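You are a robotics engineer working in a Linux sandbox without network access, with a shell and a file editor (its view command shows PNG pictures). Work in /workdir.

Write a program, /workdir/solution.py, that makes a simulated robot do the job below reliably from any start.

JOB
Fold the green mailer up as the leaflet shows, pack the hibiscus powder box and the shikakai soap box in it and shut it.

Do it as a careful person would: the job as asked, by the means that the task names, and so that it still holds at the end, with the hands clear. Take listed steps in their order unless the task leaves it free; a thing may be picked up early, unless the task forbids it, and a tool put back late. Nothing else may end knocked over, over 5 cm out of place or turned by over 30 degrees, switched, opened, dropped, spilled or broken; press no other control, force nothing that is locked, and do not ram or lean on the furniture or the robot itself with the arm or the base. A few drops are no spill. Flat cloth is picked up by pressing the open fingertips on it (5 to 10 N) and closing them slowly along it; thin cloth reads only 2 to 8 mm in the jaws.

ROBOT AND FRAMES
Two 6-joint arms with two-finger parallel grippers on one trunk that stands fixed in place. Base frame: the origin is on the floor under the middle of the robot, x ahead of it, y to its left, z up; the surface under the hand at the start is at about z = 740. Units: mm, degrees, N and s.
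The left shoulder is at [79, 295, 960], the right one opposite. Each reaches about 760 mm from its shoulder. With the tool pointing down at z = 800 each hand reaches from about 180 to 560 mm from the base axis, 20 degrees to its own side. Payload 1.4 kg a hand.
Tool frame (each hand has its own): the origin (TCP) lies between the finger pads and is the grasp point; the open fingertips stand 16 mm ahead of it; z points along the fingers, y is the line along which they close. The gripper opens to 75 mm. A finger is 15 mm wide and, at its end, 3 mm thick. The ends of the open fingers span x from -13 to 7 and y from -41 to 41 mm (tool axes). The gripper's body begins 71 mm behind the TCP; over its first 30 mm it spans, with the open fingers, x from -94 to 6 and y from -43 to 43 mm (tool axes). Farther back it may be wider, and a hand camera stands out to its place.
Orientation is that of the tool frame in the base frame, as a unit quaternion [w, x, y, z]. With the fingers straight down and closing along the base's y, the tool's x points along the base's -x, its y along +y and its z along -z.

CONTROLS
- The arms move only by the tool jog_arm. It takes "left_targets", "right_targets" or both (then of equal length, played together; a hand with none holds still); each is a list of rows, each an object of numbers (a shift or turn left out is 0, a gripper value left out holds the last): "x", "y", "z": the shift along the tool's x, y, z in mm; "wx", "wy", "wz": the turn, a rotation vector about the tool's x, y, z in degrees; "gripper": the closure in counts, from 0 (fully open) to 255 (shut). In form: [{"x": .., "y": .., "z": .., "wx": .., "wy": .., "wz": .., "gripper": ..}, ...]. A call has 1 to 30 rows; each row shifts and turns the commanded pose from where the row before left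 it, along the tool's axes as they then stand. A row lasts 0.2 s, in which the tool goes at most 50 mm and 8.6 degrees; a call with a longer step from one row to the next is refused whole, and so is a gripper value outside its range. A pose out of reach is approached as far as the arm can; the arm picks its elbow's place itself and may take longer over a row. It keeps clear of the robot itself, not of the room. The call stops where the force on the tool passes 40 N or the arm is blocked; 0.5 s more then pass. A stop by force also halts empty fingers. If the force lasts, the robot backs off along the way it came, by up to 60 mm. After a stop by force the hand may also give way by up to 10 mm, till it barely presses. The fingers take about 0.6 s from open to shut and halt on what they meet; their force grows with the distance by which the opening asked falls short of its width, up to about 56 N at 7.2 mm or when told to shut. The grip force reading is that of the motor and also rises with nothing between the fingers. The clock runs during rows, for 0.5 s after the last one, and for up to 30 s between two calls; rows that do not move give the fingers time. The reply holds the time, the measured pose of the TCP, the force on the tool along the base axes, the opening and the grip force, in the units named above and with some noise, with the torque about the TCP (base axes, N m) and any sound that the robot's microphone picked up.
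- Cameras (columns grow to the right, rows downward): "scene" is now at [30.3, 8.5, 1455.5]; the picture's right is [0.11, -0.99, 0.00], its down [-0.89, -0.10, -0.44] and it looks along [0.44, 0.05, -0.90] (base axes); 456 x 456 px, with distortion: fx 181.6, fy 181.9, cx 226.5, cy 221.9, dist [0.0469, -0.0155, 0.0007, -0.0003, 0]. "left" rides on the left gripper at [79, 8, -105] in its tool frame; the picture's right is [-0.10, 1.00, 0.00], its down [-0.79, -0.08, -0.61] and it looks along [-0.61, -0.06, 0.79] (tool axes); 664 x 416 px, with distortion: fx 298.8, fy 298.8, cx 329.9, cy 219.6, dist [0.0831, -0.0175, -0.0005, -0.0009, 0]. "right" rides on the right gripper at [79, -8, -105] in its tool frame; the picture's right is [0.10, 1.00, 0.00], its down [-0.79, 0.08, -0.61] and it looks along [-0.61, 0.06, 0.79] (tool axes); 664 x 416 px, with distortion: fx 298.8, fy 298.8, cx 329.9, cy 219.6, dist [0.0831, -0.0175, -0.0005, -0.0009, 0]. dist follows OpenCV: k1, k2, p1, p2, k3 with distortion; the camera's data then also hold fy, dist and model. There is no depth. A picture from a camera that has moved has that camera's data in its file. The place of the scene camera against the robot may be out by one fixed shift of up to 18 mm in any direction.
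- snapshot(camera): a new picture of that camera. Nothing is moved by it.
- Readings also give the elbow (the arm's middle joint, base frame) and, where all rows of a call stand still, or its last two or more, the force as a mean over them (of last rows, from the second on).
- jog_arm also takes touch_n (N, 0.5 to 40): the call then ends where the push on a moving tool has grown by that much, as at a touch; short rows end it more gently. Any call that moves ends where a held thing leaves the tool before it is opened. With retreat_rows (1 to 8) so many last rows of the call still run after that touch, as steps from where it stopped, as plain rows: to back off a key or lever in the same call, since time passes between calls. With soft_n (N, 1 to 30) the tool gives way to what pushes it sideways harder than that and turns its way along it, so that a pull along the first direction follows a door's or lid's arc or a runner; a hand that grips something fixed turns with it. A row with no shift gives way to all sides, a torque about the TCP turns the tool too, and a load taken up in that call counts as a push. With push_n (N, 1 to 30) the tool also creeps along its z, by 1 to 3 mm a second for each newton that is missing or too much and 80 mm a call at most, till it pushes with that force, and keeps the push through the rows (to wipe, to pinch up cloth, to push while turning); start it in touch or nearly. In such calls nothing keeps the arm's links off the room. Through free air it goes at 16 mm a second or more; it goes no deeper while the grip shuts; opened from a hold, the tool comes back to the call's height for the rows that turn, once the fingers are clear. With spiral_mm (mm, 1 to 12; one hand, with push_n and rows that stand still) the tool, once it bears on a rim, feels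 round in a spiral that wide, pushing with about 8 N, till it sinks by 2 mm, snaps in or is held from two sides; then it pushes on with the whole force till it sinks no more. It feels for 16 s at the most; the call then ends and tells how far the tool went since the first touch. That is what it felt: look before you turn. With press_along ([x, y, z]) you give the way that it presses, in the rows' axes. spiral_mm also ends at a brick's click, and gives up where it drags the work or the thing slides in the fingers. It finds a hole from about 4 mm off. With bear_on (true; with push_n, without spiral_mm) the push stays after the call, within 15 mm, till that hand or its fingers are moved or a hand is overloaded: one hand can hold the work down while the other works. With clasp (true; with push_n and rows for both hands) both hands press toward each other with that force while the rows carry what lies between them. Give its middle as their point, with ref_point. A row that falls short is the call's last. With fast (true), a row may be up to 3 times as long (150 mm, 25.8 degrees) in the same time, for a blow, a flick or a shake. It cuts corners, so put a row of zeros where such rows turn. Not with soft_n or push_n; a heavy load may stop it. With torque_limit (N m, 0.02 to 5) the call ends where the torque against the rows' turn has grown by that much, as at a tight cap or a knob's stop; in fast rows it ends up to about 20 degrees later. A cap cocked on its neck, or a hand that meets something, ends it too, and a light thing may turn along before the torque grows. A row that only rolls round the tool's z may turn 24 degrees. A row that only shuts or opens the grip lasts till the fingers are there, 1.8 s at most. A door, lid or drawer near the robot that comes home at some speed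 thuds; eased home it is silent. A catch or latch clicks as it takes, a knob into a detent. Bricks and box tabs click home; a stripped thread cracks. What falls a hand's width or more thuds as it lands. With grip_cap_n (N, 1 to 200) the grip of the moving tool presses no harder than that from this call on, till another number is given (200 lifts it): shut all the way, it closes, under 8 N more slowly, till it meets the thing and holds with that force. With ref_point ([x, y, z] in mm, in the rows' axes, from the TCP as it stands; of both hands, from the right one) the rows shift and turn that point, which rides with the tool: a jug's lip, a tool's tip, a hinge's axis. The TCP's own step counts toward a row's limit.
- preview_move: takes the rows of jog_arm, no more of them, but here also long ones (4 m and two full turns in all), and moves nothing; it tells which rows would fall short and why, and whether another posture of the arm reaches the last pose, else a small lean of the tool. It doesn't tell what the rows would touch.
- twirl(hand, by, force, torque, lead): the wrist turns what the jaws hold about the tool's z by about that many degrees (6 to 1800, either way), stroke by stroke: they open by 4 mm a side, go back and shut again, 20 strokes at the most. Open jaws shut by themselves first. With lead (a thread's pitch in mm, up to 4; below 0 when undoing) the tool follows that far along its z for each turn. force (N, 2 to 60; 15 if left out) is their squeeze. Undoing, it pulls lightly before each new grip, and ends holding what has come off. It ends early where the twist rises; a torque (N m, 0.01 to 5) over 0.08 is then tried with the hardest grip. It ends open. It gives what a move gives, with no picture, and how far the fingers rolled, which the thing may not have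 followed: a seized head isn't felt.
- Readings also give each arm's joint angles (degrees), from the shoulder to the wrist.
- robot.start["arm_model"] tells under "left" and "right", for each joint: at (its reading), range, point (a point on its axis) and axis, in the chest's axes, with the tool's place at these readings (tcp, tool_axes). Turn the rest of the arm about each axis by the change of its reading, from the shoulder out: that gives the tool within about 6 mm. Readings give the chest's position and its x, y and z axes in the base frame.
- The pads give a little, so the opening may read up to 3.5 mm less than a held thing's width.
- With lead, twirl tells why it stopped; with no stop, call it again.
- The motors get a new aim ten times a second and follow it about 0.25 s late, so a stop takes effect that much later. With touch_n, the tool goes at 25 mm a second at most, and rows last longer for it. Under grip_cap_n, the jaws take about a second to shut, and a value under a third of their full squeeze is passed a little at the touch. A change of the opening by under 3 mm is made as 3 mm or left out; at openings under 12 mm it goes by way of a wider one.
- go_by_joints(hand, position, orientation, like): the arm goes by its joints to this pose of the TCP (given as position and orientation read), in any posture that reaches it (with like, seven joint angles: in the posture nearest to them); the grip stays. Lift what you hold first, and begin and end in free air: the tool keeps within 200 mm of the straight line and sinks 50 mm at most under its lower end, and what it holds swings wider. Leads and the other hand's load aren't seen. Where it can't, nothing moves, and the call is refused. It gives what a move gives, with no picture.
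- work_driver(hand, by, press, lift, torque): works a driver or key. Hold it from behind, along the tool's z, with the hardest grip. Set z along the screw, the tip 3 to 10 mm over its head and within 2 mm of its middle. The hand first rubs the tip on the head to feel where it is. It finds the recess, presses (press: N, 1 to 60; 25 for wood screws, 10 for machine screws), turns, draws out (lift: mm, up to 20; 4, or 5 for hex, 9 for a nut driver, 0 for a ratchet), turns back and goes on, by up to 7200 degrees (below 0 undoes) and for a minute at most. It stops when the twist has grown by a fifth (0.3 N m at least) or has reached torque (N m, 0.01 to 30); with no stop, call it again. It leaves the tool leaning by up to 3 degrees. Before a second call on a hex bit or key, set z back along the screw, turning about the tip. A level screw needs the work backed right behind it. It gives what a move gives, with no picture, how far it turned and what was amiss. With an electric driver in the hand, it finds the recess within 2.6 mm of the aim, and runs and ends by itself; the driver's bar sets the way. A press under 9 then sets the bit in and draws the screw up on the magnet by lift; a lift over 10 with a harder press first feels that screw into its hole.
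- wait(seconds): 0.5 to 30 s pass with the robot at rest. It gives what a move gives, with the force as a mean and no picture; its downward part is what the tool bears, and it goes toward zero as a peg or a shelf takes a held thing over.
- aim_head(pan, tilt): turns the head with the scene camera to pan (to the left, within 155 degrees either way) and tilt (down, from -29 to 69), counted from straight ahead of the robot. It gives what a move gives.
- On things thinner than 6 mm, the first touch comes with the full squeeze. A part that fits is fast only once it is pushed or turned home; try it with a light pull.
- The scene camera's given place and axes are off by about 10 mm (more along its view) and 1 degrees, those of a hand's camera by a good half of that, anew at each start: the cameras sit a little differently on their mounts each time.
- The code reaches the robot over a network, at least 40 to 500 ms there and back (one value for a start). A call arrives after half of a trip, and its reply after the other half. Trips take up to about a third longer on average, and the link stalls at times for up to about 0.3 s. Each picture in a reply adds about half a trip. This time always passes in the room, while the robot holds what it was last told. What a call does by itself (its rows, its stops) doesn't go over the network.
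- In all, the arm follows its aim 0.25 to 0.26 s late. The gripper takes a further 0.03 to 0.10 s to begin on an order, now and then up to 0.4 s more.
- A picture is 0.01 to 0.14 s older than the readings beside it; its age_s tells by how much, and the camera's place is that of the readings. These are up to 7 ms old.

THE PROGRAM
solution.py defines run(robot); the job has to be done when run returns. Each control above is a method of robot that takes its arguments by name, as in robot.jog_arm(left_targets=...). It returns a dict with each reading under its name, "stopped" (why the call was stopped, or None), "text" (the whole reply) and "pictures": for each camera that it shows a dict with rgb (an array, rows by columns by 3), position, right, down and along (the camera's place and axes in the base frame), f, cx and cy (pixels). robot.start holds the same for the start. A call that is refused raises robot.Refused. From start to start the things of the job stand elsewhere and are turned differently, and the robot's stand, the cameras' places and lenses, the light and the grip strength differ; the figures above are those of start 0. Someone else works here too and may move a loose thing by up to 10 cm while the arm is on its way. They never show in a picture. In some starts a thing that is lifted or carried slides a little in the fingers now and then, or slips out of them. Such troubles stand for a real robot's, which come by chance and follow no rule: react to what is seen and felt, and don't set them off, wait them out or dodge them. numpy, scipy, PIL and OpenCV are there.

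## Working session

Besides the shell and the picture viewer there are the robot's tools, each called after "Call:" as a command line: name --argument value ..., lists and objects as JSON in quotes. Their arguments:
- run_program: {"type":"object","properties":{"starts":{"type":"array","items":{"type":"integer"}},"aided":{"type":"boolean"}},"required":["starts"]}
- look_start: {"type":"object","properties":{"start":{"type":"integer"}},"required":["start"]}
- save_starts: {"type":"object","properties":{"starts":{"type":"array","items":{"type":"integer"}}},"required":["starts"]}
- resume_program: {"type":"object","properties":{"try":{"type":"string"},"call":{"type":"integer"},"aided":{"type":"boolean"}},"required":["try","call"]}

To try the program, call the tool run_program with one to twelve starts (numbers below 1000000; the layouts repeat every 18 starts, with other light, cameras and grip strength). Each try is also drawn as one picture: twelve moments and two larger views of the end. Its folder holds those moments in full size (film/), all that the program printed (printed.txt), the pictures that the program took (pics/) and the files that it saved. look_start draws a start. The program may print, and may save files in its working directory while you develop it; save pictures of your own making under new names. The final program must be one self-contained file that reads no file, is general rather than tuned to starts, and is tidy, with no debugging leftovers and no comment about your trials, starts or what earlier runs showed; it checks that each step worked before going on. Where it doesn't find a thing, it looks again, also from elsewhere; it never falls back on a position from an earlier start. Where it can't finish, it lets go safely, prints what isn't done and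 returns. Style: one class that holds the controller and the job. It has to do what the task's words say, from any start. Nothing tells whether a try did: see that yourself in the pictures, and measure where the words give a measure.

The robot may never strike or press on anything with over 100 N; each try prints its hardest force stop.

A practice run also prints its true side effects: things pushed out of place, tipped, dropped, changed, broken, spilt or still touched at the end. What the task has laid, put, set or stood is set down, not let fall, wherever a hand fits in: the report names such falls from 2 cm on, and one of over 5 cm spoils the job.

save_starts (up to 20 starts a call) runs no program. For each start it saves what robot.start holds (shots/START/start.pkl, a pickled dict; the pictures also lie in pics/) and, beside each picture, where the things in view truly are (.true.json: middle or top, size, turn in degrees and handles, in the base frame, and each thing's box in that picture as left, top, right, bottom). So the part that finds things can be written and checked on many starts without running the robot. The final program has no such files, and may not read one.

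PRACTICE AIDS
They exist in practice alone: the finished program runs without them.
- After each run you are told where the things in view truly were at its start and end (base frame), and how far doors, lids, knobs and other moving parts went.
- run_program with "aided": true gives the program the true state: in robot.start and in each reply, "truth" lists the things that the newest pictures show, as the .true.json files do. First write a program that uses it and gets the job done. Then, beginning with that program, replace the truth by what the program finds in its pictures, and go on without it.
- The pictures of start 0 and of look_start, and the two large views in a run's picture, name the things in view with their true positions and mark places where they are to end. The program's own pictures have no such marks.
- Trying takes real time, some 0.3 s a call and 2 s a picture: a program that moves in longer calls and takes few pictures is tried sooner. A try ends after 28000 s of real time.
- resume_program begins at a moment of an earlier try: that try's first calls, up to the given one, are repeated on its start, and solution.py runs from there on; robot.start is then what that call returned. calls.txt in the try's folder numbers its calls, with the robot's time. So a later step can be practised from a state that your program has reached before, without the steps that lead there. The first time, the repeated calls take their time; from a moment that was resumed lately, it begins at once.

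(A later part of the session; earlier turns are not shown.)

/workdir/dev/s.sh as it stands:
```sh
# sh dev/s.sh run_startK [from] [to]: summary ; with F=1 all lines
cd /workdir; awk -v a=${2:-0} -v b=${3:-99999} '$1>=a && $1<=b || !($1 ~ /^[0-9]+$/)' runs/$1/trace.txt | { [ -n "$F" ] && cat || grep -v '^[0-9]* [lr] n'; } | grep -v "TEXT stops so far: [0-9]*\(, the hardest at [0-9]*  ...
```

```bash
cd /workdir; F=1 sh dev/s.sh 090_start83 892 980 | grep -v " fly " | cut -c1-140; echo; F=1 sh dev/s.sh 089_start58 1080 1124 | grep -v " fly " | cut -c1-140
```

```text
892 LOOK 0.75 10s 434,-9,-69 mv0.3,0.7,0.3 f=90 b=89 oR=90 tR=82/80 iR=98 beR=90 feR=90 wR=94 oL=89 tL=82 iL=98 beL=90 feL=90 wL=93
892 > crease_flap tuck
893 l n15 g101,60,253 e0,-2,-4 F0,1,-0 op35.9/0 mv0.3,0.7,0.3   
894 l n1 g80,60,233 e1,-2,1 F1,0,1 op35.9/0 mv0.3,0.7,0.3   
895 l n1 g80,60,233 e1,-1,-1 F-0,-0,0 op35.9/0 mv0.3,0.7,0.3   
896 l n1 g80,60,233 e0,0,-1 F1,-1,-1 op35.9/0 mv0.3,0.7,0.3   
897 l n1 g80,60,233 e-0,1,-0 F1,-1,-1 op35.9/0 mv0.3,0.7,0.3   
898 l n4 g57,60,210 e-0,1,3 F1,-1,0 op35.9/0 mv0.3,0.7,0.3   
899 l n4 g57,60,210 e-1,2,3 F0,0,0 op2.1/58 mv0.3,0.7,0.3 tuck=2  
900 l n21 g57,25,183 e1,2,0 F3,-1,2 op2.1/58 mv0.3,0.7,0.3 tuck=79  
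902 l n13 g91,13,226 e-3,2,1 F-2,1,-2 op35.9/0 mv0.3,0.7,0.3 tuck=44  
906 LOOK 0.80 12s 436,-8,-69 mv0.4,-1.1,0.4 f=90 b=89 tuck=45 oR=91 tR=82/80 iR=98 beR=90 feR=90 wR=95 oL=88 tL=82 iL=98 beL=90 feL=90 wL=93
906 > squeeze_flap tuck
907 l n11 g20,53,255 e2,-2,1 F4,-5,-3 op41.1/0 mv0.4,-1.1,0.4   
908 l n1 g20,52,226 e1,-1,0 F-3,3,1 op41.1/0 mv0.4,-1.1,0.4   
909 l n1 g20,52,226 e1,-1,-1 F1,-1,0 op41.1/0 mv0.4,-1.1,0.4   
910 l n1 g20,52,226 e-2,0,0 F2,-2,-0 op41.1/0 mv0.4,-1.1,0.4   
911 l n1 g20,52,226 e-1,1,0 F-1,1,0 op41.1/0 mv0.4,-1.1,0.4   
912 l n18 g20,44,180 e7,-5,-3 F3,-2,4 op54.1/0 mv0.4,-1.1,0.4 lid=15 b=91 tuck=57  
913 l n7 g20,43,154 e6,-12,18 F5,-1,12 op39.5/2 mv0.4,-1.1,0.4 lid=16 tuck=74  
914 l n4 g20,46,147 e6,-16,24 F7,-4,13 op33.0/2 mv0.4,-1.1,0.4 tuck=76  
915 l n2 g20,46,147 e6,-17,24 F7,-2,15 op33.0/2 mv0.4,-1.1,0.4   
916 r n11 g-42,-57,113 e1,-7,-7 F0,-0,-2 op29.9/0 mv-5.5,3.0,0.4 lid=19 tuck=24  
918 l n2 g20,37,145 e7,-15,-8 F-0,-1,4 op32.8/0 mv-4.8,1.2,0.4 lid=38  
919 l n3 g20,27,142 e9,-4,-15 F1,2,1 op32.8/0 mv-4.8,1.2,-0.6 lid=41  
920 l n3 g20,19,138 e9,-3,-15 F-3,3,2 op32.5/0 mv-4.8,1.2,-0.6 lid=47  
921 l n3 g20,11,133 e9,-4,-15 F-0,2,2 op32.5/0 mv-3.7,-1.6,-1.6 lid=54  
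922 l n3 g20,3,127 e10,-2,-14 F-1,2,3 op32.5/0 mv-3.7,-1.6,-1.6 lid=60  
923 l n3 g20,-4,121 e9,-1,-10 F2,-0,5 op32.5/0 mv-3.9,-3.9,-2.6 lid=64  
924 l n3 g20,-10,113 e9,-0,-10 F0,0,3 op32.5/0 mv-3.9,-3.9,-2.6 lid=72  
925 l n3 g20,-15,105 e9,0,-11 F1,1,4 op32.5/0 mv-3.9,-3.9,-2.6 lid=80  
926 l n3 g20,-19,97 e5,0,-9 F-1,1,3 op32.8/0 mv-3.9,-3.9,-2.6 lid=86  
927 l n3 g20,-23,88 e3,3,0 F1,-1,4 op32.5/0 mv-3.9,-3.9,-2.6   
928 r n16 g-45,13,150 e-2,-1,-1 F-0,-5,0 op0.0/44 mv-3.9,-3.9,-2.6   
929 r n2 g-45,-6,108 e-2,-1,-4 F-1,3,0 op0.0/44 mv-3.9,-3.9,-2.6   
930 r n1 g-45,-6,108 e-1,-1,-2 F0,-1,-1 op0.0/44 mv-3.9,-3.9,-2.6   
931 r n1 g-45,-6,108 e0,1,1 F0,0,-1 op0.0/43 mv-3.9,-3.9,-2.6   
932 r n1 g-45,-6,108 e0,1,1 F-1,1,-1 op0.0/44 mv-3.9,-3.9,-2.6   
933 r n8 g-45,-12,95 e-0,-9,-5 F-1,-3,2 op0.0/44 mv-3.9,-3.9,-2.6   
934 l n22 g55,-46,138 e0,1,-2 F-1,-0,-2 op40.6/0 mv0.5,-9.7,-2.6 lid=74  
935 r n22 g-45,-18,62 e-1,-7,9 F-1,-2,14 op0.0/44 mv0.5,-9.7,-2.6 lid=87 tuck=33  
938 r n41 g-45,-17,79 e2,0,3 F-1,4,1 op0.0/44 mv0.5,-9.7,-2.6 lid=80 tuck=35 f=91  
939 r n2 g-45,-6,137 e2,0,-1 F0,-3,-1 op0.0/44 mv0.5,-9.7,-2.6 lid=63  
943 LOOK 0.76 6s 426,-10,-66 mv-1.7,0.7,0.3 f=89 b=92 lid=54 tuck=35 oR=92 tR=82/79 iR=98 beR=90 feR=90 wR=95 [L] wL=94
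944 COURSE 426,-10,-66 -> 500,-80,-82 cost 0 togo 33
944 > carry
944 > drag
944 PREP lid is not shu 426,-10,-66 1 right leeway 7 13s
944 SAVE prepared t2344 real1701
945 > squeeze_flap tuck
946 r n13 g20,-111,168 e2,1,-2 F-0,-0,1 op35.1/0 mv1.7,0.7,-0.3   
948 r n1 g20,-87,152 e1,-2,-2 F-1,-2,2 op35.1/0 mv1.7,0.7,-0.3   
949 r n1 g20,-87,152 e-1,2,1 F0,-2,-2 op35.1/0 mv1.7,0.7,-0.3   
950 r n1 g20,-87,152 e1,2,1 F-1,2,0 op35.1/0 mv1.7,0.7,-0.3   
951 r n1 g20,-87,152 e-0,-0,-1 F-0,3,-2 op35.1/0 mv1.7,0.7,-0.3   
952 r n14 g20,-50,115 e-1,-4,-1 F-0,-1,0 op54.1/0 mv0.1,6.9,0.7 tuck=44  
953 r n9 g20,-29,100 e-2,0,6 F-1,-2,1 op39.0/0 mv-1.6,25.2,2.7 lid=61 tuck=38 iR=100  
954 r n4 g20,-21,98 e-3,1,8 F0,-1,1 op31.2/1 mv-1.4,32.8,2.7 tuck=27  
955 r n1 g20,-21,98 e-3,1,7 F0,-1,0 op31.5/2 mv-2.3,33.2,2.7 lid=62  
956 r n1 g20,-22,97 e-3,2,8 F-0,-1,3 op31.5/1 mv-2.3,33.2,2.7   
957 r n1 g20,-23,95 e-3,2,8 F-0,-0,3 op31.5/1 mv-2.3,33.2,2.7   
958 r n1 g20,-23,94 e-4,2,8 F-0,-2,4 op31.5/1 mv-1.9,34.1,2.7 lid=64  
959 r n1 g20,-24,92 e-3,2,7 F-0,1,1 op31.5/1 mv-1.9,34.1,2.7   
960 r n1 g20,-24,90 e-2,2,7 F-0,1,2 op31.5/1 mv-1.9,34.1,2.7 lid=67  
961 r n1 g20,-25,88 e-3,2,6 F-0,1,2 op31.5/0 mv-1.9,34.1,2.7   
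962 r n1 g20,-25,87 e-2,1,6 F0,1,4 op31.5/2 mv-1.9,34.1,2.7 lid=69  
963 r n1 g20,-26,85 e-2,1,5 F-1,-1,4 op31.5/1 mv-1.9,34.1,2.7   
964 r n1 g20,-26,83 e-2,1,5 F-1,1,3 op31.5/1 mv-1.9,34.1,2.7 lid=71  
965 r n1 g20,-27,82 e-2,1,4 F0,-0,2 op31.5/2 mv-1.9,34.1,2.7   
966 l n10 g-45,13,150 e-3,0,0 F-2,-1,-0 op0.0/39 mv-1.9,34.1,2.7   
967 l n2 g-45,-6,108 e0,-0,3 F-0,-0,1 op0.0/38 mv-1.9,34.1,2.7   
968 l n1 g-45,-6,108 e0,-0,-0 F0,0,1 op0.0/39 mv-1.9,34.1,2.7   
969 l n9 g-45,-12,95 e-3,0,-3 F0,-0,4 op0.0/39 mv-1.9,34.1,2.7 lid=76 tuck=21  
970 r n18 g55,-31,105 e-1,-10,-14 F-1,0,-2 op41.3/1 mv-8.5,41.5,10.7 tuck=28  
971 l n25 g-45,-18,62 e-1,4,6 F-3,-1,18 op0.0/39 mv-7.7,45.5,13.7 lid=88 tuck=-8  
974 l n49 g-45,-17,79 e2,7,0 F4,2,-0 op0.0/39 mv-6.0,46.9,13.7 lid=84 tuck=1  
975 l n2 g-45,-6,137 e-3,-2,-7 F0,1,-1 op0.0/39 mv-6.0,46.9,13.7 lid=70 tuck=6  
977 l n12 g-45,-6,137 e20,-6,-11 F-3,-2,-0 op0.0/39 mv-6.0,46.9,13.7 lid=61  
980 LOOK 0.71 9s 465,17,-51 mv1.7,-0.6,-0.6 f=90 b=92 lid=60 tuck=7 oR=90 tR=82/79 iR=98 beR=90 feR=90 wR=94 oL=88 tL=82 iL=98 beL=90 feL=90

1083 LOOK 0.82 10s 437,-7,-68 mv1.9,1.8,0.1 f=90 b=89 tuck=43 oR=89 tR=82/74 iR=98/105 beR=90 feR=90 wR=93 oL=89 tL=82 iL=98 beL=90 feL=90 w
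1083 > squeeze_flap tuck
1084 l n24 g20,54,256 e-0,-1,3 F0,-1,0 op40.0/0 mv1.9,1.8,0.1   
1085 l n1 g20,53,227 e1,-1,0 F-1,3,1 op40.0/0 mv1.9,1.8,0.1   
1086 l n1 g20,53,227 e1,-1,-0 F0,-0,-1 op40.0/0 mv1.9,1.8,0.1   
1087 l n1 g20,53,227 e0,0,2 F4,-5,-2 op40.0/0 mv1.9,1.8,0.1   
1088 l n1 g20,53,227 e-0,-0,2 F0,-0,1 op40.0/0 mv1.9,1.8,0.1   
1089 l n18 g20,44,180 e6,-6,-2 F-3,3,6 op54.0/0 mv1.9,1.8,0.1 b=91 lid=12 tuck=71  
1090 l n7 g20,43,154 e4,-11,20 F5,-1,14 op39.5/2 mv1.9,1.8,0.1 tuck=80  
1091 l n4 g20,46,146 e4,-14,27 F7,-2,15 op33.2/2 mv1.9,1.8,0.1 lid=10 tuck=83  
1092 l n2 g20,46,146 e4,-14,27 F7,-2,14 op33.0/1 mv1.9,1.8,0.1   
1093 r n11 g-42,-57,115 e0,-3,-5 F-1,2,-1 op30.2/0 mv-1.4,4.7,0.1 lid=5 tuck=115  
1095 l n2 g20,36,145 e-1,-9,-8 F-0,0,2 op33.0/1 mv-1.4,4.7,0.1 lid=10 tuck=140  
1096 l n3 g20,27,142 e-1,-5,-8 F-3,3,3 op33.0/1 mv-1.4,4.7,0.1 lid=13  
1097 l n3 g20,19,138 e0,-2,-7 F-5,3,3 op33.2/2 mv-0.7,2.9,-0.9 lid=16 tuck=143  
1098 l n3 g20,10,133 e0,-2,-7 F-1,1,3 op33.2/2 mv-0.7,2.9,-0.9 lid=23  
1099 l n3 g20,3,127 e1,-1,-7 F-2,3,1 op33.3/3 mv-0.7,2.9,-0.9 lid=30  
1100 l n3 g20,-4,120 e1,-2,-6 F-1,1,3 op33.2/2 mv0.4,0.1,-0.9 lid=36  
1101 l n3 g20,-10,113 e2,-2,-5 F1,-0,4 op33.2/3 mv0.8,-0.9,0.1 lid=43  
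1102 l n3 g20,-15,105 e2,-1,-5 F1,-0,5 op33.2/2 mv0.8,-0.9,0.1 lid=50  
1103 l n3 g20,-19,96 e2,-0,-5 F1,-2,4 op33.2/2 mv0.8,-0.9,0.1 lid=57  
1104 l n3 g20,-23,87 e2,1,-5 F0,-1,4 op33.3/3 mv-0.5,-0.3,0.1 lid=64  
1105 r n16 g-45,13,150 e-2,-2,0 F-0,1,1 op0.0/41 mv-0.5,-0.3,0.1   
1106 r n2 g-45,-6,108 e-2,-2,-4 F-1,3,-0 op0.0/40 mv-0.5,-0.3,0.1   
1107 r n1 g-45,-6,108 e0,-2,-3 F-0,0,-1 op0.0/41 mv-0.5,-0.3,0.1   
1108 r n1 g-45,-6,108 e0,1,2 F-0,1,0 op0.0/41 mv-0.5,-0.3,0.1   
1109 r n1 g-45,-6,108 e0,1,2 F0,1,-1 op0.0/40 mv-0.5,-0.3,0.1   
1110 r n8 g-45,-12,95 e-1,3,1 F-0,1,2 op0.0/41 mv-0.5,-0.3,0.1   
1111 l n22 g55,-46,137 e-2,2,-1 F-1,-0,-2 op41.2/0 mv1.0,1.4,1.1 tuck=105  
1112 r n22 g-45,-18,62 e-1,-1,2 F-0,-3,11 op0.0/41 mv-0.5,-0.3,2.1 lid=91 tuck=89  
1115 r n40 g-45,-17,79 e1,-0,-1 F-0,0,-0 op0.0/41 mv-0.1,-1.2,2.1 tL=74  
1116 r n2 g-45,-6,137 e1,1,-0 F1,-1,-1 op0.0/41 mv-0.1,-1.2,2.1   
1120 LOOK 0.77 4s 436,-8,-70 mv0.4,0.2,0.3 f=89 b=91 lid=92 tuck=84/88 oR=89 tR=82/74 iR=98/105 beR=90 feR=90 wR=93 oL=91 tL=82 iL=98 beL=90
1120 > recover
1124 END real1861
```

```bash
cd /workdir; wc -l src/*.py dev/*.py dev/*.sh; cat dev/q.sh dev/s.sh dev/b.sh dev/ed.py dev/main.py; ls runs | tail -12
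```

```text
   374 src/a_geometry.py
   391 src/b_vision.py
   468 src/c_control.py
   238 src/d_looking.py
   428 src/e_placing.py
   533 src/f_folding.py
     4 src/g_run.py
     9 dev/an.py
    15 dev/bx.py
    64 dev/calib.py
    12 dev/cam.py
    10 dev/crop.py
   171 dev/ctl.py
   102 dev/devwrap.py
    58 dev/dry.py
    26 dev/e1.py
    35 dev/e10.py
    24 dev/e11.py
    38 dev/e12.py
    16 dev/e13.py
    24 dev/e14.py
    25 dev/e15.py
    20 dev/e16.py
    20 dev/e17.py
    18 dev/e18.py
    11 dev/e19.py
    22 dev/e2.py
     7 dev/e20.py
     4 dev/e21.py
    10 dev/e22.py
    11 dev/e23.py
    10 dev/e24.py
     9 dev/e25.py
     7 dev/e26.py
     4 dev/e27.py
    16 dev/e28.py
     8 dev/e29.py
    16 dev/e3.py
    10 dev/e30.py
     7 dev/e31.py
    18 dev/e32.py
     8 dev/e33.py
    12 dev/e34.py
     9 dev/e35.py
     5 dev/e36.py
    10 dev/e37.py
     8 dev/e38.py
    16 dev/e39.py
    26 dev/e4.py
     3 dev/e40.py
     3 dev/e41.py
     4 dev/e42.py
     7 dev/e43.py
     7 dev/e44.py
     5 dev/e45.py
     3 dev/e46.py
    19 dev/e5.py
    18 dev/e6.py
    33 dev/e7.py
    24 dev/e8.py
    33 dev/e9.py
     5 dev/ed.py
    14 dev/fe.py
   131 dev/geom.py
    30 dev/kin.py
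    49 dev/lib0.py
    28 dev/lt.py
    28 dev/lv.py
     5 dev/m1.py
    15 dev/m2.py
     2 dev/main.py
    39 dev/model.py
    13 dev/mont.py
    12 dev/mp.py
    25 dev/off.py
   345 dev/prim.py
    38 dev/rb.py
    11 dev/t1.py
     7 dev/t2.py
    19 dev/t3.py
    14 dev/t4.py
    17 dev/t5.py
    12 dev/t6.py
     9 dev/v1.py
     9 dev/v2.py
    23 dev/v3.py
    13 dev/v4.py
    10 dev/v5.py
    40 dev/vis0.py
    25 dev/vt.py
    17 dev/zero.py
     2 dev/b.sh
     1 dev/build.sh
     1 dev/dr.sh
     1 dev/q.sh
     2 dev/s.sh
  4558 total
cd /workdir; for d in runs/$1_start*; do r=$(basename $d); echo "== $r"; sh dev/s.sh $r | grep -E "SETBACK|TEXT|SAVE the|CRASH|Trace|END|> put|draw_box" | grep -v "TEXT stopped" | sed -e 's/SAVE the //; s/ is not.*//; s/ are not.*//; s/; the commanded.*//; s/ powder box//; s/ soap box//; s/(the readings.*//' | cut -c1-110 | tr '\n' ';'; echo; done
# sh dev/s.sh run_startK [from] [to]: summary ; with F=1 all lines
cd /workdir; awk -v a=${2:-0} -v b=${3:-99999} '$1>=a && $1<=b || !($1 ~ /^[0-9]+$/)' runs/$1/trace.txt | { [ -n "$F" ] && cat || grep -v '^[0-9]* [lr] n'; } | grep -v "TEXT stops so far: [0-9]*\(, the hardest at [0-9]* N\)\?$" | sed -e 's/ oR=90 tR=82 iR=98 beR=90 feR=90/ [R]/; s/ oL=90 tL=82 iL=98 beL=90 feL=90/ [L]/; s/front=/f=/; s/back=/b=/' | cut -c1-${W:-170}
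# sh dev/b.sh [main file]: development build
cd /workdir; cat src/[a-f]_*.py dev/devwrap.py dev/${1:-main}.py > solution.py; python3 -c "import ast;ast.parse(open('solution.py').read())"
def sub(p,a,b,n=1):
    p='/workdir/'+p; s=open(p).read(); assert s.count(a)>=1,('missing',p,a[:60]); assert n==0 or s.count(a)==n,('count',s.count(a),a[:60]); open(p,'w').write(s.replace(a,b))
def between(p,a,b,new):
    p='/workdir/'+p; s=open(p).read(); i=s.index(a); j=s.index(b,i+1) if b else len(s); open(p,'w').write(s[:i]+new+s[j:])
A,B,C,D,E,F=['src/'+n+'.py' for n in 'a_geometry b_vision c_control d_looking e_placing f_folding'.split()]; W='dev/devwrap.py'

def run(robot): main(robot)
088_start47
088_start48
088_start51
088_start52
089_start58
089_start59
089_start61
089_start65
090_start62
090_start77
090_start79
090_start83
```

```bash
cd /workdir; cat src/f_folding.py src/g_run.py
```

```text
    # -------------------------------------------------------------------------------- folding

    def pry(self, name, hinge, out, length, tool, tilts, dwell):
        """Lifts a flat panel a little, so that a finger fits under it.

        One fingertip holds the card down just past the hinge, the other catches the panel's edge, and
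        the hand tips over the first.
        """
        hand, axis, outer = self.worker, np.cross(out, Z), np.sign(tool[:, 1] @ out)
        hinge, wide = np.r_[hinge, CARD], length + 9

        def on(place, width, tilt=-2.5, force=0 * Z, share=0.33, **more):
            """The inner fingertip at a place; the outer one bears a share of the force."""
            return Way(place, spin(axis, tilt) @ tool, force, low_corner(tool, -outer * width / 2),
                       torque=np.cross(share * width * out, force), **more)

        self.approach(hand, on(hinge + 50 * Z, wide, opening=wide))
        for shift in (0, -5, 5):
            place = hinge + shift * out
            self.move(hand, on(place + 9 * Z, wide, opening=wide), cap=200)
            self.settle(hand)
            self.move(hand, on(place - 4 * Z, wide), on(place, wide, force=-19 * Z), step=6)
            self.move(hand, *[on(place, length - 3, force=-19 * Z - out, opening=length - 5)] * 5, cap=22)
            self.grip(hand, length - 14, rows=4, cap=10)
            width = self.opening(hand, length - 3)
            if length - 12 < width < length + 1:
                break
            self.move(hand, on(place, width), on(place + 16 * Z, width), step=8)
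        else:
            raise Setback('the edge of the card could not be caught')
        pivot = hinge + out * (length + 1.5 - width)
        for tilt in tilts:
            self.move(hand, on(pivot, width, tilt - 2.5, -17 * Z, 0, opening=length - 20, folds={name: tilt}), turn=2)
            if self.reading[hand + '_gripper_force'] < 2.5 and self.script is None:
                break
        else:
            self.dwell(dwell)
        self.grip(hand, FULL_OPENING, rows=2)
        tipped = spin(axis, tilt - 2.5)
        self.move(hand, on(pivot + tipped @ (8 * Z + 3 * out), width, tilt - 2.5, folds={name: 10}),
                  on(pivot + tipped @ (25 * Z + 8 * out) + 20 * Z, width, tilt - 2.5))
        self.look(hand)

    def take_edge(self, name, hinge, out, length, tool, rise):
        """Pinches a panel that has risen by some degrees, with a tool that would stand upright at 90.

        A low one is first scooped up to 25 degrees. Gives its angle and the pinch's distance from the hinge.
        """
        hand, axis, hinge = self.worker, np.cross(out, Z), np.r_[hinge, CARD / 2]
        angle, depth = max(rise, 25), min(23, (length * cos_sin(rise)[1] - CARD) / cos_sin(25)[1])
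        raised, tool = spin(axis, angle), spin(axis, angle - 90) @ tool
        point = low_corner(tool, -15 * np.sign(tool[:, 1] @ raised[:, 2]))
        if rise < 20:
            edge = hinge + out * length * cos_sin(rise)[0]
            self.approach(hand, Way(edge + 8 * out + 50 * Z, tool, point=point, opening=30),
                          Way(edge + 8 * out + 6 * Z, tool, point=point))
            self.move(hand, Way(edge + 8 * out, tool, -1.5 * Z, point),
                      Way(edge - out * (depth + 2), tool, -Z - out, point), step=6)
        else:
            clear = hinge + spin(axis, rise) @ (out * (length + 12) - 11 * Z)
            self.approach(hand, Way(clear + 25 * (out + Z), tool, point=point, opening=30), Way(clear, tool, point=point))
        inside = hinge + raised @ out * (length - depth)
        self.move(hand, Way(inside - raised @ Z * CARD / 2, tool, point=point, folds={name: angle}), step=6)
        self.pinch(hand, Way(inside, tool, point=point * [1, 0, 1]))
        return angle, length - depth

    def raise_front(self):
        """Folds the front wall well past upright, so that it springs back to stand."""
        hand, hinge, tool = self.worker, np.array([22, -56.5, CARD / 2]), leaning(30)
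        if self.fold('front') < 6:
            self.look(hand)
            self.pry('front', hinge[:2], -Y, 63, DOWN, (15, 27), 30)
            self.require(self.fold('front') > 6, 'the front wall did not lift')
        start, radius = self.take_edge('front', hinge[:2], -Y, 63, tool, self.fold('front'))

        def turned_to(angle, effort=0.0, opening=None, radius=radius + 3):
            place = hinge - spin(-X, angle) @ Y * radius
            force = -np.interp(angle, [100, 110], [6, 8]) * effort * Z
            return Way(place, spin(-X, angle - 90) @ tool, force, opening=opening, folds={'front': angle},
                       torque=np.cross(hinge - place, force) - 260 * effort * X)

        for angles in np.array_split(np.linspace(start + 7, 147, 13), 3):
            self.move(hand, *[turned_to(angle, 1) for angle in angles], turn=4)
        self.check_card(hand)
        self.dwell(30)
        self.move(hand, *[turned_to(86 + 61 * share, share) for share in (0.75, 0.5, 0.25, 0)])
        self.move(hand, turned_to(86, opening=30), turned_to(86), turned_to(86), turned_to(86, radius=115))

    def lift_wing(self):
        self.look(self.worker)
        self.pry('wingR', (82, 186), X, 54, leaning(30, 90), (15, 25, 31), 5)

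    def raise_back(self, second_hold):
        """Swings the lid, and with it the back wall, up by a wing while the helper holds the blank down."""
        hand, helper, out = self.worker, self.helper, np.array(cos_sin(-25))
        at, flat = np.array([136, 178]) - 16 * out, self.fold('back') < 30

        def scooping(depth, angle, off, opening=None):
            return astride('wingR', {'wingR': angle}, at + (16 - depth) * out, -25, 27 - angle, off, opening=opening)

        def swung(back, wing, azimuth, force=0, opening=None, away=0):
            way = astride('wingR', {'back': back, 'wingR': wing}, at + away * np.array(cos_sin(azimuth)), azimuth,
                          force=-force * Z, point=TIP / 2, opening=opening)
            return way._replace(tool=astride('wingR', {'back': min(back, 78 + 0.4 * back), 'wingR': wing}, at, azimuth).tool)

        if flat:
            self.hold_down((-20, 20), spin(X, 20) @ leaning(10))
            self.look(hand)
            rise = max(self.fold('wingR'), 6)
            near = scooping(-10, rise, 6, 22)
            self.approach(hand, near._replace(place=near.place + 50 * Z), near)
            self.move(hand, scooping(9, rise, 7), step=6)
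            self.move(hand, scooping(11, 27, 9), scooping(24, 27, 8), step=8)
            self.pinch(hand, scooping(24, 27, 0), cap=10)
            self.move(hand, swung(15, 27, -22), swung(30, 25, -10), swung(45, 22, 3), swung(60, 18, 15),
                      swung(75, 12, 25), swung(90, 5, 28, 1), swung(92, 5, 28, 5), step=14, turn=6)
            self.check_card(hand)
            self.lift_off(helper, 30)
            self.hold_down((-200, 20), second_hold)
        else:
            self.hold_down((-200, 20), second_hold)
            folds = self.fold('back'), self.fold('wingR'), 28
            self.approach(hand, swung(*folds, opening=40, away=70), swung(*folds, away=45))
            self.move(hand, swung(*folds), step=10)
            self.pinch(hand, swung(*folds), cap=10)
        self.move(hand, swung(105, 0, 28, 4), swung(120, -5, 26, 4), swung(135, -10, 24, 4), swung(145, -10, 22, 4),
                  swung(156, -10, 22, 4), step=10, turn=6)
        self.check_card(hand)
        self.dwell(30)
        self.move(hand, swung(145, -10, 22, 3), swung(120, -5, 26, 2), swung(100, 0, 28), swung(86, 0, 28), step=14)
        self.move(hand, *[swung(84, 0, 28, opening=40)] * 2, swung(84, 0, 28, away=60), cap=200)
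        self.lift_off(helper, 70)

    def swings(self, flip):
        """The variants of raising the back wall by the wing of one side."""
        holds = leaning(35), spin(X, 10) @ DOWN @ spin(Z, -90), spin(X, 40) @ DOWN @ spin(Z, -90)
        return [sided(partial(self.raise_back, hold), flip) for hold in holds]

    def swing_cost(self, flip):
        scripts = (self.rehearse(variant, {**self.angles, 'front': 87})[0] for variant in self.swings(flip))
        return min(self.discomfort(script, POSES).min() for script in scripts)

    def hold_down(self, at, tool):
        place = np.r_[at, CARD]
        self.approach(self.helper, Way(place + 65 * Z, tool, opening=0), Way(place + 11 * Z, tool))
        self.move(self.helper, Way(place - 8 * Z, tool), Way(place, tool, -14 * Z), step=8)
        self.holding.add(self.helper)

    def hold_front(self, force):
        """The helper pins the mailer to the table by its front wall, leaning out of the worker's way."""
        self.take_front(self.helper, -42, leaning(42))
        height = self.reached(self.helper)[2]
        self.move(self.helper, *[self.front_grip(-42, leaning(42), height, force=f) for f in (force / 2, force)], step=5)
        self.look(self.worker)

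    def push_ear(self, wall):
        """Pushes an ear far in from behind with the shut fingers, so that it springs back square."""
        hand, name, back = self.worker, wall + ' earR', wall == 'back'

        def behind(angle, off=7, push=0.0, down=0.0, up=0, wall_angle=None):
            late = np.clip((angle - 50) / 65, 0, 1)
            folds = {wall: wall_angle or (86 - 6 * late if back else 89), name: angle}
            if back:
                at, tool = (131.9, 85 - 1.5 * late), along_side(33 + 30 * late, 23 + 21 * late)
            else:
                at, tool = (126.9, -96.5), along_side(33, 18 - 8 * late)
            return Way(on_card(name, folds, *at, -off) + up * np.array([0.5, 0, 1.2]), tool,
                       push * panel_frames(folds)[name][0][:, 2] - back * down * Z, opening=0, folds={name: angle})

        first = behind(0, 22, wall_angle=self.fold(wall))._replace(folds={})
        self.approach(hand, first._replace(place=first.place + [22, 0, 54]), first)
        self.move(hand, behind(0), behind(15, push=1.5), behind(30, push=1.5), step=8)
        self.move(hand, *[behind(angle, push=1.5, down=angle / 120) for angle in (45, 60, 75, 90)], step=8, turn=4)
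        self.move(hand, *[behind(angle, 5, 1.5, 1) for angle in (105, 120, 135, 150)], step=6, turn=4)
        self.dwell(20)
        self.move(hand, behind(130, push=1, down=1), behind(110, push=0.6, down=1), behind(90, push=0.3), behind(78),
                  behind(75, 16), behind(75, 16, up=50), step=12)
        self.expect({name: 88, 'back': min(self.fold('back'), 72)})

    def fold_ears(self):
        self.hold_front(15)
        for wall in ('back', 'front'):
            if self.fold(wall + ' earR') < EAR_IN:
                self.push_ear(wall)
        self.let_go(self.helper)

    def nudge_back(self):
        """Pushes the lid forward by a wing and lets it come back slowly.

        The back wall then stays upright; if it leans, its ear stands too high for the side to roll over it.
        """
        def behind(angle, off=10, x=122, up=0):
            return Way(on_card('back', {'back': angle}, x, 175, -off) + up * Z, along_side(30, 35), opening=0)

        hand, start = self.worker, self.fold('back')
        self.fly(hand, behind(start, 32, 168, 20))
        self.move(hand, behind(start, 32))
        self.move(hand, behind(start), behind(87), behind(96), step=6)
        self.move(hand, behind(88), behind(81), behind(75), step=4)
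        self.move(hand, behind(75, 22), behind(75, 22, 168, 20))
        self.expect({'back': 84})

    def crease_side(self):
        """Takes a side by its free edge and folds its outer wall, which then stays half way up."""
        hand, rise = self.worker, self.fold('outerR') + self.fold('topR') + self.fold('innerR')
        _, radius = self.take_edge('innerR', (163.1, -5), X, 62.2, along_side(90, 30), rise)

        def bent(angles, force=0.0, opening=None, radius=radius):
            tool, folds = along_side(sum(angles), 30), side_angles(*angles)
            return Way(on_card('innerR', folds, 163.1 + radius, -5), tool, force * spin(-Y, sum(angles)) @ Z,
                       low_corner(tool), opening, folds=folds)

        most, rest = np.array([82, 4, 18]), np.array([40, 0, 5])
        self.move(hand, *[bent((outer, 5, 20), 1.5) for outer in (12, 30, 50, 70)], bent(most, 1.5), turn=4, step=12)
        self.check_card(hand)
        self.dwell(5)
        self.move(hand, *[bent(rest + (most - rest) * share, share) for share in (0.75, 0.5, 0.25, 0)], step=15)
        self.move(hand, bent(rest, opening=30), bent(rest), bent(rest), bent(rest, radius=78), step=10)

    def roll_side(self):
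        """Pushes a side up and rolls it over the ears with one finger, till the jaws straddle the wall.

        A side that is already bent far over is pushed up by its outer wall instead.
        """
        hand, start = self.worker, (self.fold('outerR'), self.fold('topR'), self.fold('innerR'))

        def pushing(angles, tilt, opening, force=(0, 0), radius=40, off=0, panel='innerR'):
            tool, folds, finger = along_side(tilt, 28), side_angles(*angles), -1 if panel == 'innerR' else 1
            point = low_corner(tool, finger * np.sign(tool[0, 1]) * (opening / 2 + 1))
            return Way(on_card(panel, folds, PANELS[panel].hinge[0] + radius, 3, -CARD / 2 - off), tool,
                       np.array([force[0], 0, force[1]]), point, opening, folds=folds)

        def raising(outer, tilt, force=0, off=0):
            return pushing((outer, *start[1:]), tilt, 55, (-force, 0), 48, off, 'outerR')

        def tucking(top, inner):
            reach = 95.5 - on_card('innerR', side_angles(90, top, inner), 207.1, 0, -CARD / 2)[0]
            return pushing((90, top, inner), 90, reach, (0, -3), 44)

        if start[1] + start[2] < 60:
            near = pushing(start, 28, 20, off=22)
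            ways = [pushing(start, 28, 20), pushing(((start[0] + 90) / 2, 5, 18), 45, 40, (-1, 0)),
                    pushing((90, 10, 22), 60, 60, (-2, -1)), pushing((90, 35, 35), 75, 75, (-2, -3)),
                    pushing((90, 55, 45), 88, 75, (-1, -4))]
        else:
            near = raising(start[0], 33, off=18)
            ways = [raising(start[0], 33), raising((start[0] + 90) / 2, 42, 2), raising(90, 52, 4), raising(90, 80, 3)]
        self.approach(hand, near._replace(place=near.place + [25, 0, 40]), near)
        self.move(hand, *ways, step=9, turn=5)
        self.move(hand, *[tucking(*angles) for angles in ((65, 55), (72, 65), (78, 75)) for _ in range(3)], step=5)

    def on_wall(self, opening, height=26, force=0):
        tool = along_side(90, 28)
        return Way(np.array([90.6, 3, height]), tool, -force * Z, low_corner(tool), opening,
                   folds=side_angles(90, 82, 98))

    def seat_side(self):
        """Squeezes the double wall shut and strokes it down till both tabs have clicked.

        The grip is light, for the outer finger has to slide before the inner wall can sink.
        """
        hand, on_wall = self.worker, self.on_wall
        for stroke, squeeze in enumerate((13, 13, 16, 10, 13)):
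            if stroke:
                self.move(hand, *[self.goal[hand]._replace(opening=20)] * 2, on_wall(20, 48), *[on_wall(12, 48)] * 2,
                          on_wall(12), step=8, cap=200)
            self.move(hand, *[on_wall(0)] * 8, cap=200)
            self.require(6 < self.opening(hand, 8.7) < 12, 'the side wall is not in the jaws')
            self.move(hand, *[on_wall(0)] * 6, cap=squeeze)
            start = self.reached(hand)[2]
            for force in (12, 18, 22, 25, 28, 31):
                self.move(hand, *[on_wall(None, start, force)] * 2, step=3)
                if self.reached(hand)[2] < 21 or (self.clicks >= 2 and force >= 22):
                    break
            self.move(hand, *[on_wall(None, self.reached(hand)[2] + 4)] * 2, step=6)
            if stroke and self.clicks >= 2:
                break
        self.move(hand, *[self.goal[hand]._replace(opening=26)] * 3, on_wall(26, 110), cap=200)

    def fold_side(self):
        def rise():
            return self.fold('outerR') + self.fold('topR') + self.fold('innerR')

        self.hold_front(18)
        if self.fold('outerR') > STANDING:
            self.clicks = 2
            self.approach(self.worker, self.on_wall(26, 110), self.on_wall(26, 80))
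            self.move(self.worker, self.on_wall(26), step=12)
        else:
            if self.fold('outerR') < 20:
                for _ in range(2):
                    if rise() < 6:
                        self.pry('innerR', (163.1, 0), X, 62.2, leaning(26, 90), (15, 25, 33), 3)
                self.require(5 < rise() < 60, 'the side did not lift')
                self.crease_side()
            for _ in range(2):
                if not self.locked('L' if self.flip > 0 else 'R'):
                    self.nudge_back()
                self.look(self.worker)
                if self.fold('back') > 82:
                    break
            self.require(self.fold('outerR') > 20, 'the side did not stay up')
            self.clicks = 0
            self.roll_side()
        self.seat_side()
        if self.clicks >= 2:
            self.clicked.add('R' if self.flip > 0 else 'L')
        self.expect({'back': 89, 'back earR': 90, 'front earR': 90})
        self.let_go(self.helper)

    def locked(self, side):
        """A side that is not held by its tabs springs half way down again."""
        return side in self.clicked and self.angles['outer' + side] > STANDING

    def is_packed(self, name):
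        return name in self.packed

    def pack(self, name, slot):
        """Brings a box in under the standing lid and slides it to the back, out of the tuck flap's way."""
        hand = self.worker

        def at(height, y=3):
            return Way(np.array([slot, y, CARD + height]), leaning(PACKING_LEAN, 90), point=PAD_CENTRE)

        def deliver():
            self.approach(hand, at(130, y=-70), at(105, y=-15), at(90, y=-4))
            self.set_down(hand, name, at, at(10, y=11)._replace(force=Y))
            self.move(hand, at(90, y=-4), at(130, y=-70), step=15)

        if self.script is not None:
            return deliver()
        for _ in range(3):
            self.locate_box(name)
            self.rest(self.helper)
            grips = self.box_grips(name, [hand], [PACKING_LEAN])
            if grips:
                self.transfer(name, grips[0], deliver)
                self.rest(hand)
                return self.spot_boxes(self.view('scene'))
            self.park(name, NOWHERE, [hand])
        raise Setback(f'the {name} cannot be gripped')

    def crease_flap(self, name, at, azimuth, most, effort):
        """Pinches a flap of the standing lid and bends it, so that it stays about half way in.

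        effort gives the force and the torque for a place of the fingers.
        """
        hand, start, rest = self.worker, self.fold(name), 0.56 * most
        lid = {'back': self.fold('back'), 'lid': self.fold('lid')}

        def bent(angle, share=0.0, away=0, opening=None):
            way = astride(name, {**lid, name: angle}, at + away * np.array(cos_sin(azimuth)), azimuth, opening=opening)
            force, torque = effort(way.place)
            return way._replace(force=share * force, torque=share * torque)

        self.approach(hand, bent(start, away=62, opening=36), bent(start, away=33))
        self.move(hand, bent(start), step=10)
        self.pinch(hand, bent(start))
        self.move(hand, bent(start + 15, 0.8), *[bent(angle, 1) for angle in np.linspace(start + 25, most, 8)], turn=4)
        self.check_card(hand)
        self.dwell(4)
        self.move(hand, bent((most + rest) / 2, 0.5), bent(rest), bent(rest, opening=36), bent(rest), bent(rest),
                  bent(rest, away=48), turn=5)
        self.look(hand)
        self.require(self.fold(name) > 25, 'a flap did not stay bent')

    def squeeze_flap(self, name, hinge, inward, edge, lean, torque):
        """Folds a half bent flap over with one finger while the other stands behind the lid.

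        Stops at 138 degrees and gives the function that makes the ways for further angles.
        """
        hand, start = self.worker, self.fold(name)
        rotation, origin = panel_frames(self.mirrored(self.angles))['lid']
        cos_lean, sin_lean = cos_sin(lean)
        tool = rotation @ pointing(inward * cos_lean - edge * sin_lean,
                                   (edge * cos_lean + inward * sin_lean) * (1 if name == 'tuck' else -1))

        def squeezed(angle, effort=0.0, gap=1, radius=44, away=0, opening=None):
            c, s = cos_sin(angle)
            height, depth = radius * s - CARD / 2 * c, -radius * c - CARD / 2 * s - 6 * sin_lean - away
            opening = opening or height + CARD / 2 + gap
            return Way(rotation @ (hinge + inward * depth + Z * (height - opening / 2)) + origin, tool,
                       rotation @ (inward * s + Z * max(c, 0)) * effort * torque / radius, opening=opening,
                       folds={name: angle})

        first = min(start, 85)
        self.approach(hand, squeezed(first, gap=10, away=45), squeezed(first, gap=10, away=16))
        self.move(hand, *[squeezed(angle, np.interp(angle, [start, start + 35], [0.1, 0.9]), 10)
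                          for angle in np.linspace(first, 90, 5)], step=5)
        self.move(hand, squeezed(102, 1, 8), squeezed(114, 1, 5), squeezed(126, 1), step=4)
        self.move(hand, *[squeezed(138, 1)] * 3, step=4, cap=20)
        return squeezed

    def fold_wing(self):
        hand = self.worker
        self.hold_front(15)
        if self.fold('wingR') < 35:
            self.crease_flap('wingR', np.array([114, 182]), 35, 102, lambda place: (0 * Z, -190 * Z))
        squeezed = self.squeeze_flap('wingR', np.array([82, 183, 0]), -X, Y, 25, 200)
        self.move(hand, *[squeezed(150, 1, radius=42)] * 2, *[squeezed(153, 1, radius=40)] * 4, step=4)
        self.dwell(25)
        self.move(hand, *[way for way in (squeezed(150, 0.8, radius=42), squeezed(135, 0.6), squeezed(125, 0.4, 4),
                                          squeezed(116, 0.3, opening=54)) for _ in range(2)], step=6, cap=200)
        self.move(hand, squeezed(100, opening=54), squeezed(80, opening=54), step=2)
        self.move(hand, squeezed(80, away=45, opening=54))
        self.expect({'wingR': 92})
        self.let_go(self.helper)

    def on_lid(self, angle, off=1.5, force=0):
        return Way(LID_HINGE + spin(X, angle) @ [-45, off, 75], spin(Y, -35) @ spin(X, 10) @ DOWN, -force * Z,
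                   opening=0, folds={'lid': angle})

    def lower_lid(self):
        """Lowers the lid with the tuck flap squeezed under it, and lets the flap spring against the front wall.

        The flap is not folded flat, for it is its spring that keeps the lid down. Under a lid that
        already leans there is no room to pin the front wall. The helper is left on the lid.
        """
        hand, helper, push = self.worker, self.helper, 1.2 * Y - 3 * Z
        pinned = self.fold('lid') < 7 or self.fold('tuck') < 30
        if pinned:
            self.hold_front(15)
        if self.fold('tuck') < 30:
            self.crease_flap('tuck', np.array([57, 264.7]), 45, 76,
                             lambda place: (push, 215 * X + np.cross(([0, 57, 174] - place) * (Y + Z), push)))
        held = self.squeeze_flap('tuck', np.array([20, 229.3, 0]), -Y, X, 40, 215 * pinned)(138)
        start = self.fold('lid')

        def lowered(angle, effort=0.0, opening=None, away=0, up=0, tuck=130):
            tool = spin(X, angle - start) @ held.tool
            place = LID_HINGE + spin(X, angle - start) @ (held.place - LID_HINGE + up * Y) - away * tool[:, 2]
            force = spin(X, angle) @ [0, -np.interp(angle, [0, 25], [1, 2.8]), -np.interp(angle, [0, 45], [5, 1.5])]
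            return Way(place, tool, effort * force, opening=opening, folds={'lid': angle, 'tuck': tuck})

        self.loose_grip = True
        self.move(hand, lowered(start, 0.7 * pinned), step=4)
        self.holding.add(hand)
        if pinned:
            self.let_go(helper)
            self.rest(helper)
        for angle in np.linspace(start, TUCKED, 11)[1:]:
            self.move(hand, lowered(angle, min(1, (angle - start) / (0.7 * abs(start) + 1))), turn=3)
        self.approach(helper, self.on_lid(TUCKED, 60), self.on_lid(TUCKED, 14))
        self.move(helper, self.on_lid(TUCKED, 0, 3), step=4)
        self.move(hand, *[lowered(TUCKED, 0, held.opening + 8, 0, 4)] * 2, lowered(TUCKED, 0, None, 25, 4, 110),
                  lowered(TUCKED, 0, None, 50, 4, 103), lowered(TUCKED, 0, None, 55, 35, 103), step=6)
        self.loose_grip = False

    def shut(self):
        """Gets the tuck flap in behind the front wall, then presses the lid home."""
        helper, on_lid, start = self.helper, self.on_lid, self.fold('lid')
        if start < TUCKED:
            self.lower_lid()
        else:
            self.approach(helper, on_lid(start, 60), on_lid(start, 14))
        self.move(helper, *[on_lid(angle, 0, force) for angle, force in ((75, 4), (83, 5)) if angle > start],
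                  on_lid(90, 0, 7), *[on_lid(92, 0, 12)] * 2, step=4)
        self.dwell(30)
        self.move(helper, on_lid(90, 0, 3), on_lid(88), on_lid(80), step=2)
        self.move(helper, on_lid(80, 60))
        self.expect({'lid': 91, 'tuck': 89})

    # ------------------------------------------------------------------------------- the job

    def stages(self, swing_flip):
        def folded(least, *names):
            return lambda: all(self.angles[name] >= least for name in names)

        def ears(side):
            return 'back ear' + side, 'front ear' + side

        sides, walls = (('right', 'R', 1), ('left', 'L', -1)), ('front', 'back', 'lid')
        wing = 'wingR' if swing_flip > 0 else 'wingL'
        return [
            Stage('the front wall is not up', folded(74, 'front'), ('front', 'front earR', 'front earL'),
                  [Variant(flip, hand, self.raise_front) for flip, hand in product((1, -1), SIDE)]),
            Stage('the lid is not lifted', folded(6, wing), (wing,),
                  [Variant(swing_flip, hand, self.lift_wing) for hand in SIDE]),
            Stage('the back wall is not up', folded(74, 'back'), (*walls, *ears('R'), *ears('L'), 'wingR', 'wingL'),
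                  self.swings(swing_flip)),
            *[Stage(f'the {word} ears are not in', folded(EAR_IN, *ears(side)), (*walls, *ears('R'), *ears('L')),
                    [sided(self.fold_ears, flip)]) for word, side, flip in sides],
            *[Stage(f'the {word} side is not locked', partial(self.locked, side),
                    (*walls, *ears(side), 'outer' + side, 'top' + side, 'inner' + side),
                    [sided(self.fold_side, flip)]) for word, side, flip in sides],
            *[Stage(f'the {name} is not packed', partial(self.is_packed, name), ('lid',),
                    [Variant(1, hand, partial(self.pack, name, slot), name) for hand in SIDE])
              for name, slot in zip(BOXES, (30, -32))],
            *[Stage(f'the {word} wing is not in', folded(83, 'wing' + side), ('lid', 'wing' + side),
                    [sided(self.fold_wing, flip)]) for word, side, flip in sides],
            Stage('the lid is not shut', folded(86, 'lid'), ('lid', 'tuck'),
                  [sided(self.shut, flip) for flip in (1, -1)])]

    def attempt(self, stage):
        """Tries a stage till a look shows it done."""
        trouble, self.moving, self.failed_at = 'it did not hold', stage.folds, []
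        for attempt in range(ATTEMPTS + 1):
            try:
                if attempt:
                    self.look()
                if stage.done():
                    return
                if attempt:
                    self.failed_at.append(self.pose)
                if attempt < ATTEMPTS:
                    self.flip, self.worker, action, _ = self.prepare(stage)
                    self.rest(self.helper)
                    action()
            except Setback as setback:
                trouble = str(setback)
                self.recover()
        raise Setback(trouble)

    def begin(self):
        """Gets to know the place, and gives the stages as they suit it."""
        self.survey()
        self.calibrate()
        stages = self.stages(min((1, -1), key=self.swing_cost))
        self.foresee(stages)
        return stages

    def do(self):
        left = self.stages(1)
        try:
            left = self.begin()
            while left:
                self.later_zones.pop(left[0].title, None)
                self.attempt(left[0])
                left.pop(0)
        except Setback as setback:
            print(f'Not finished ({setback}):', '; '.join(stage.title for stage in left))
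        self.recover()


def run(robot):
    MailerJob(robot).do()
```

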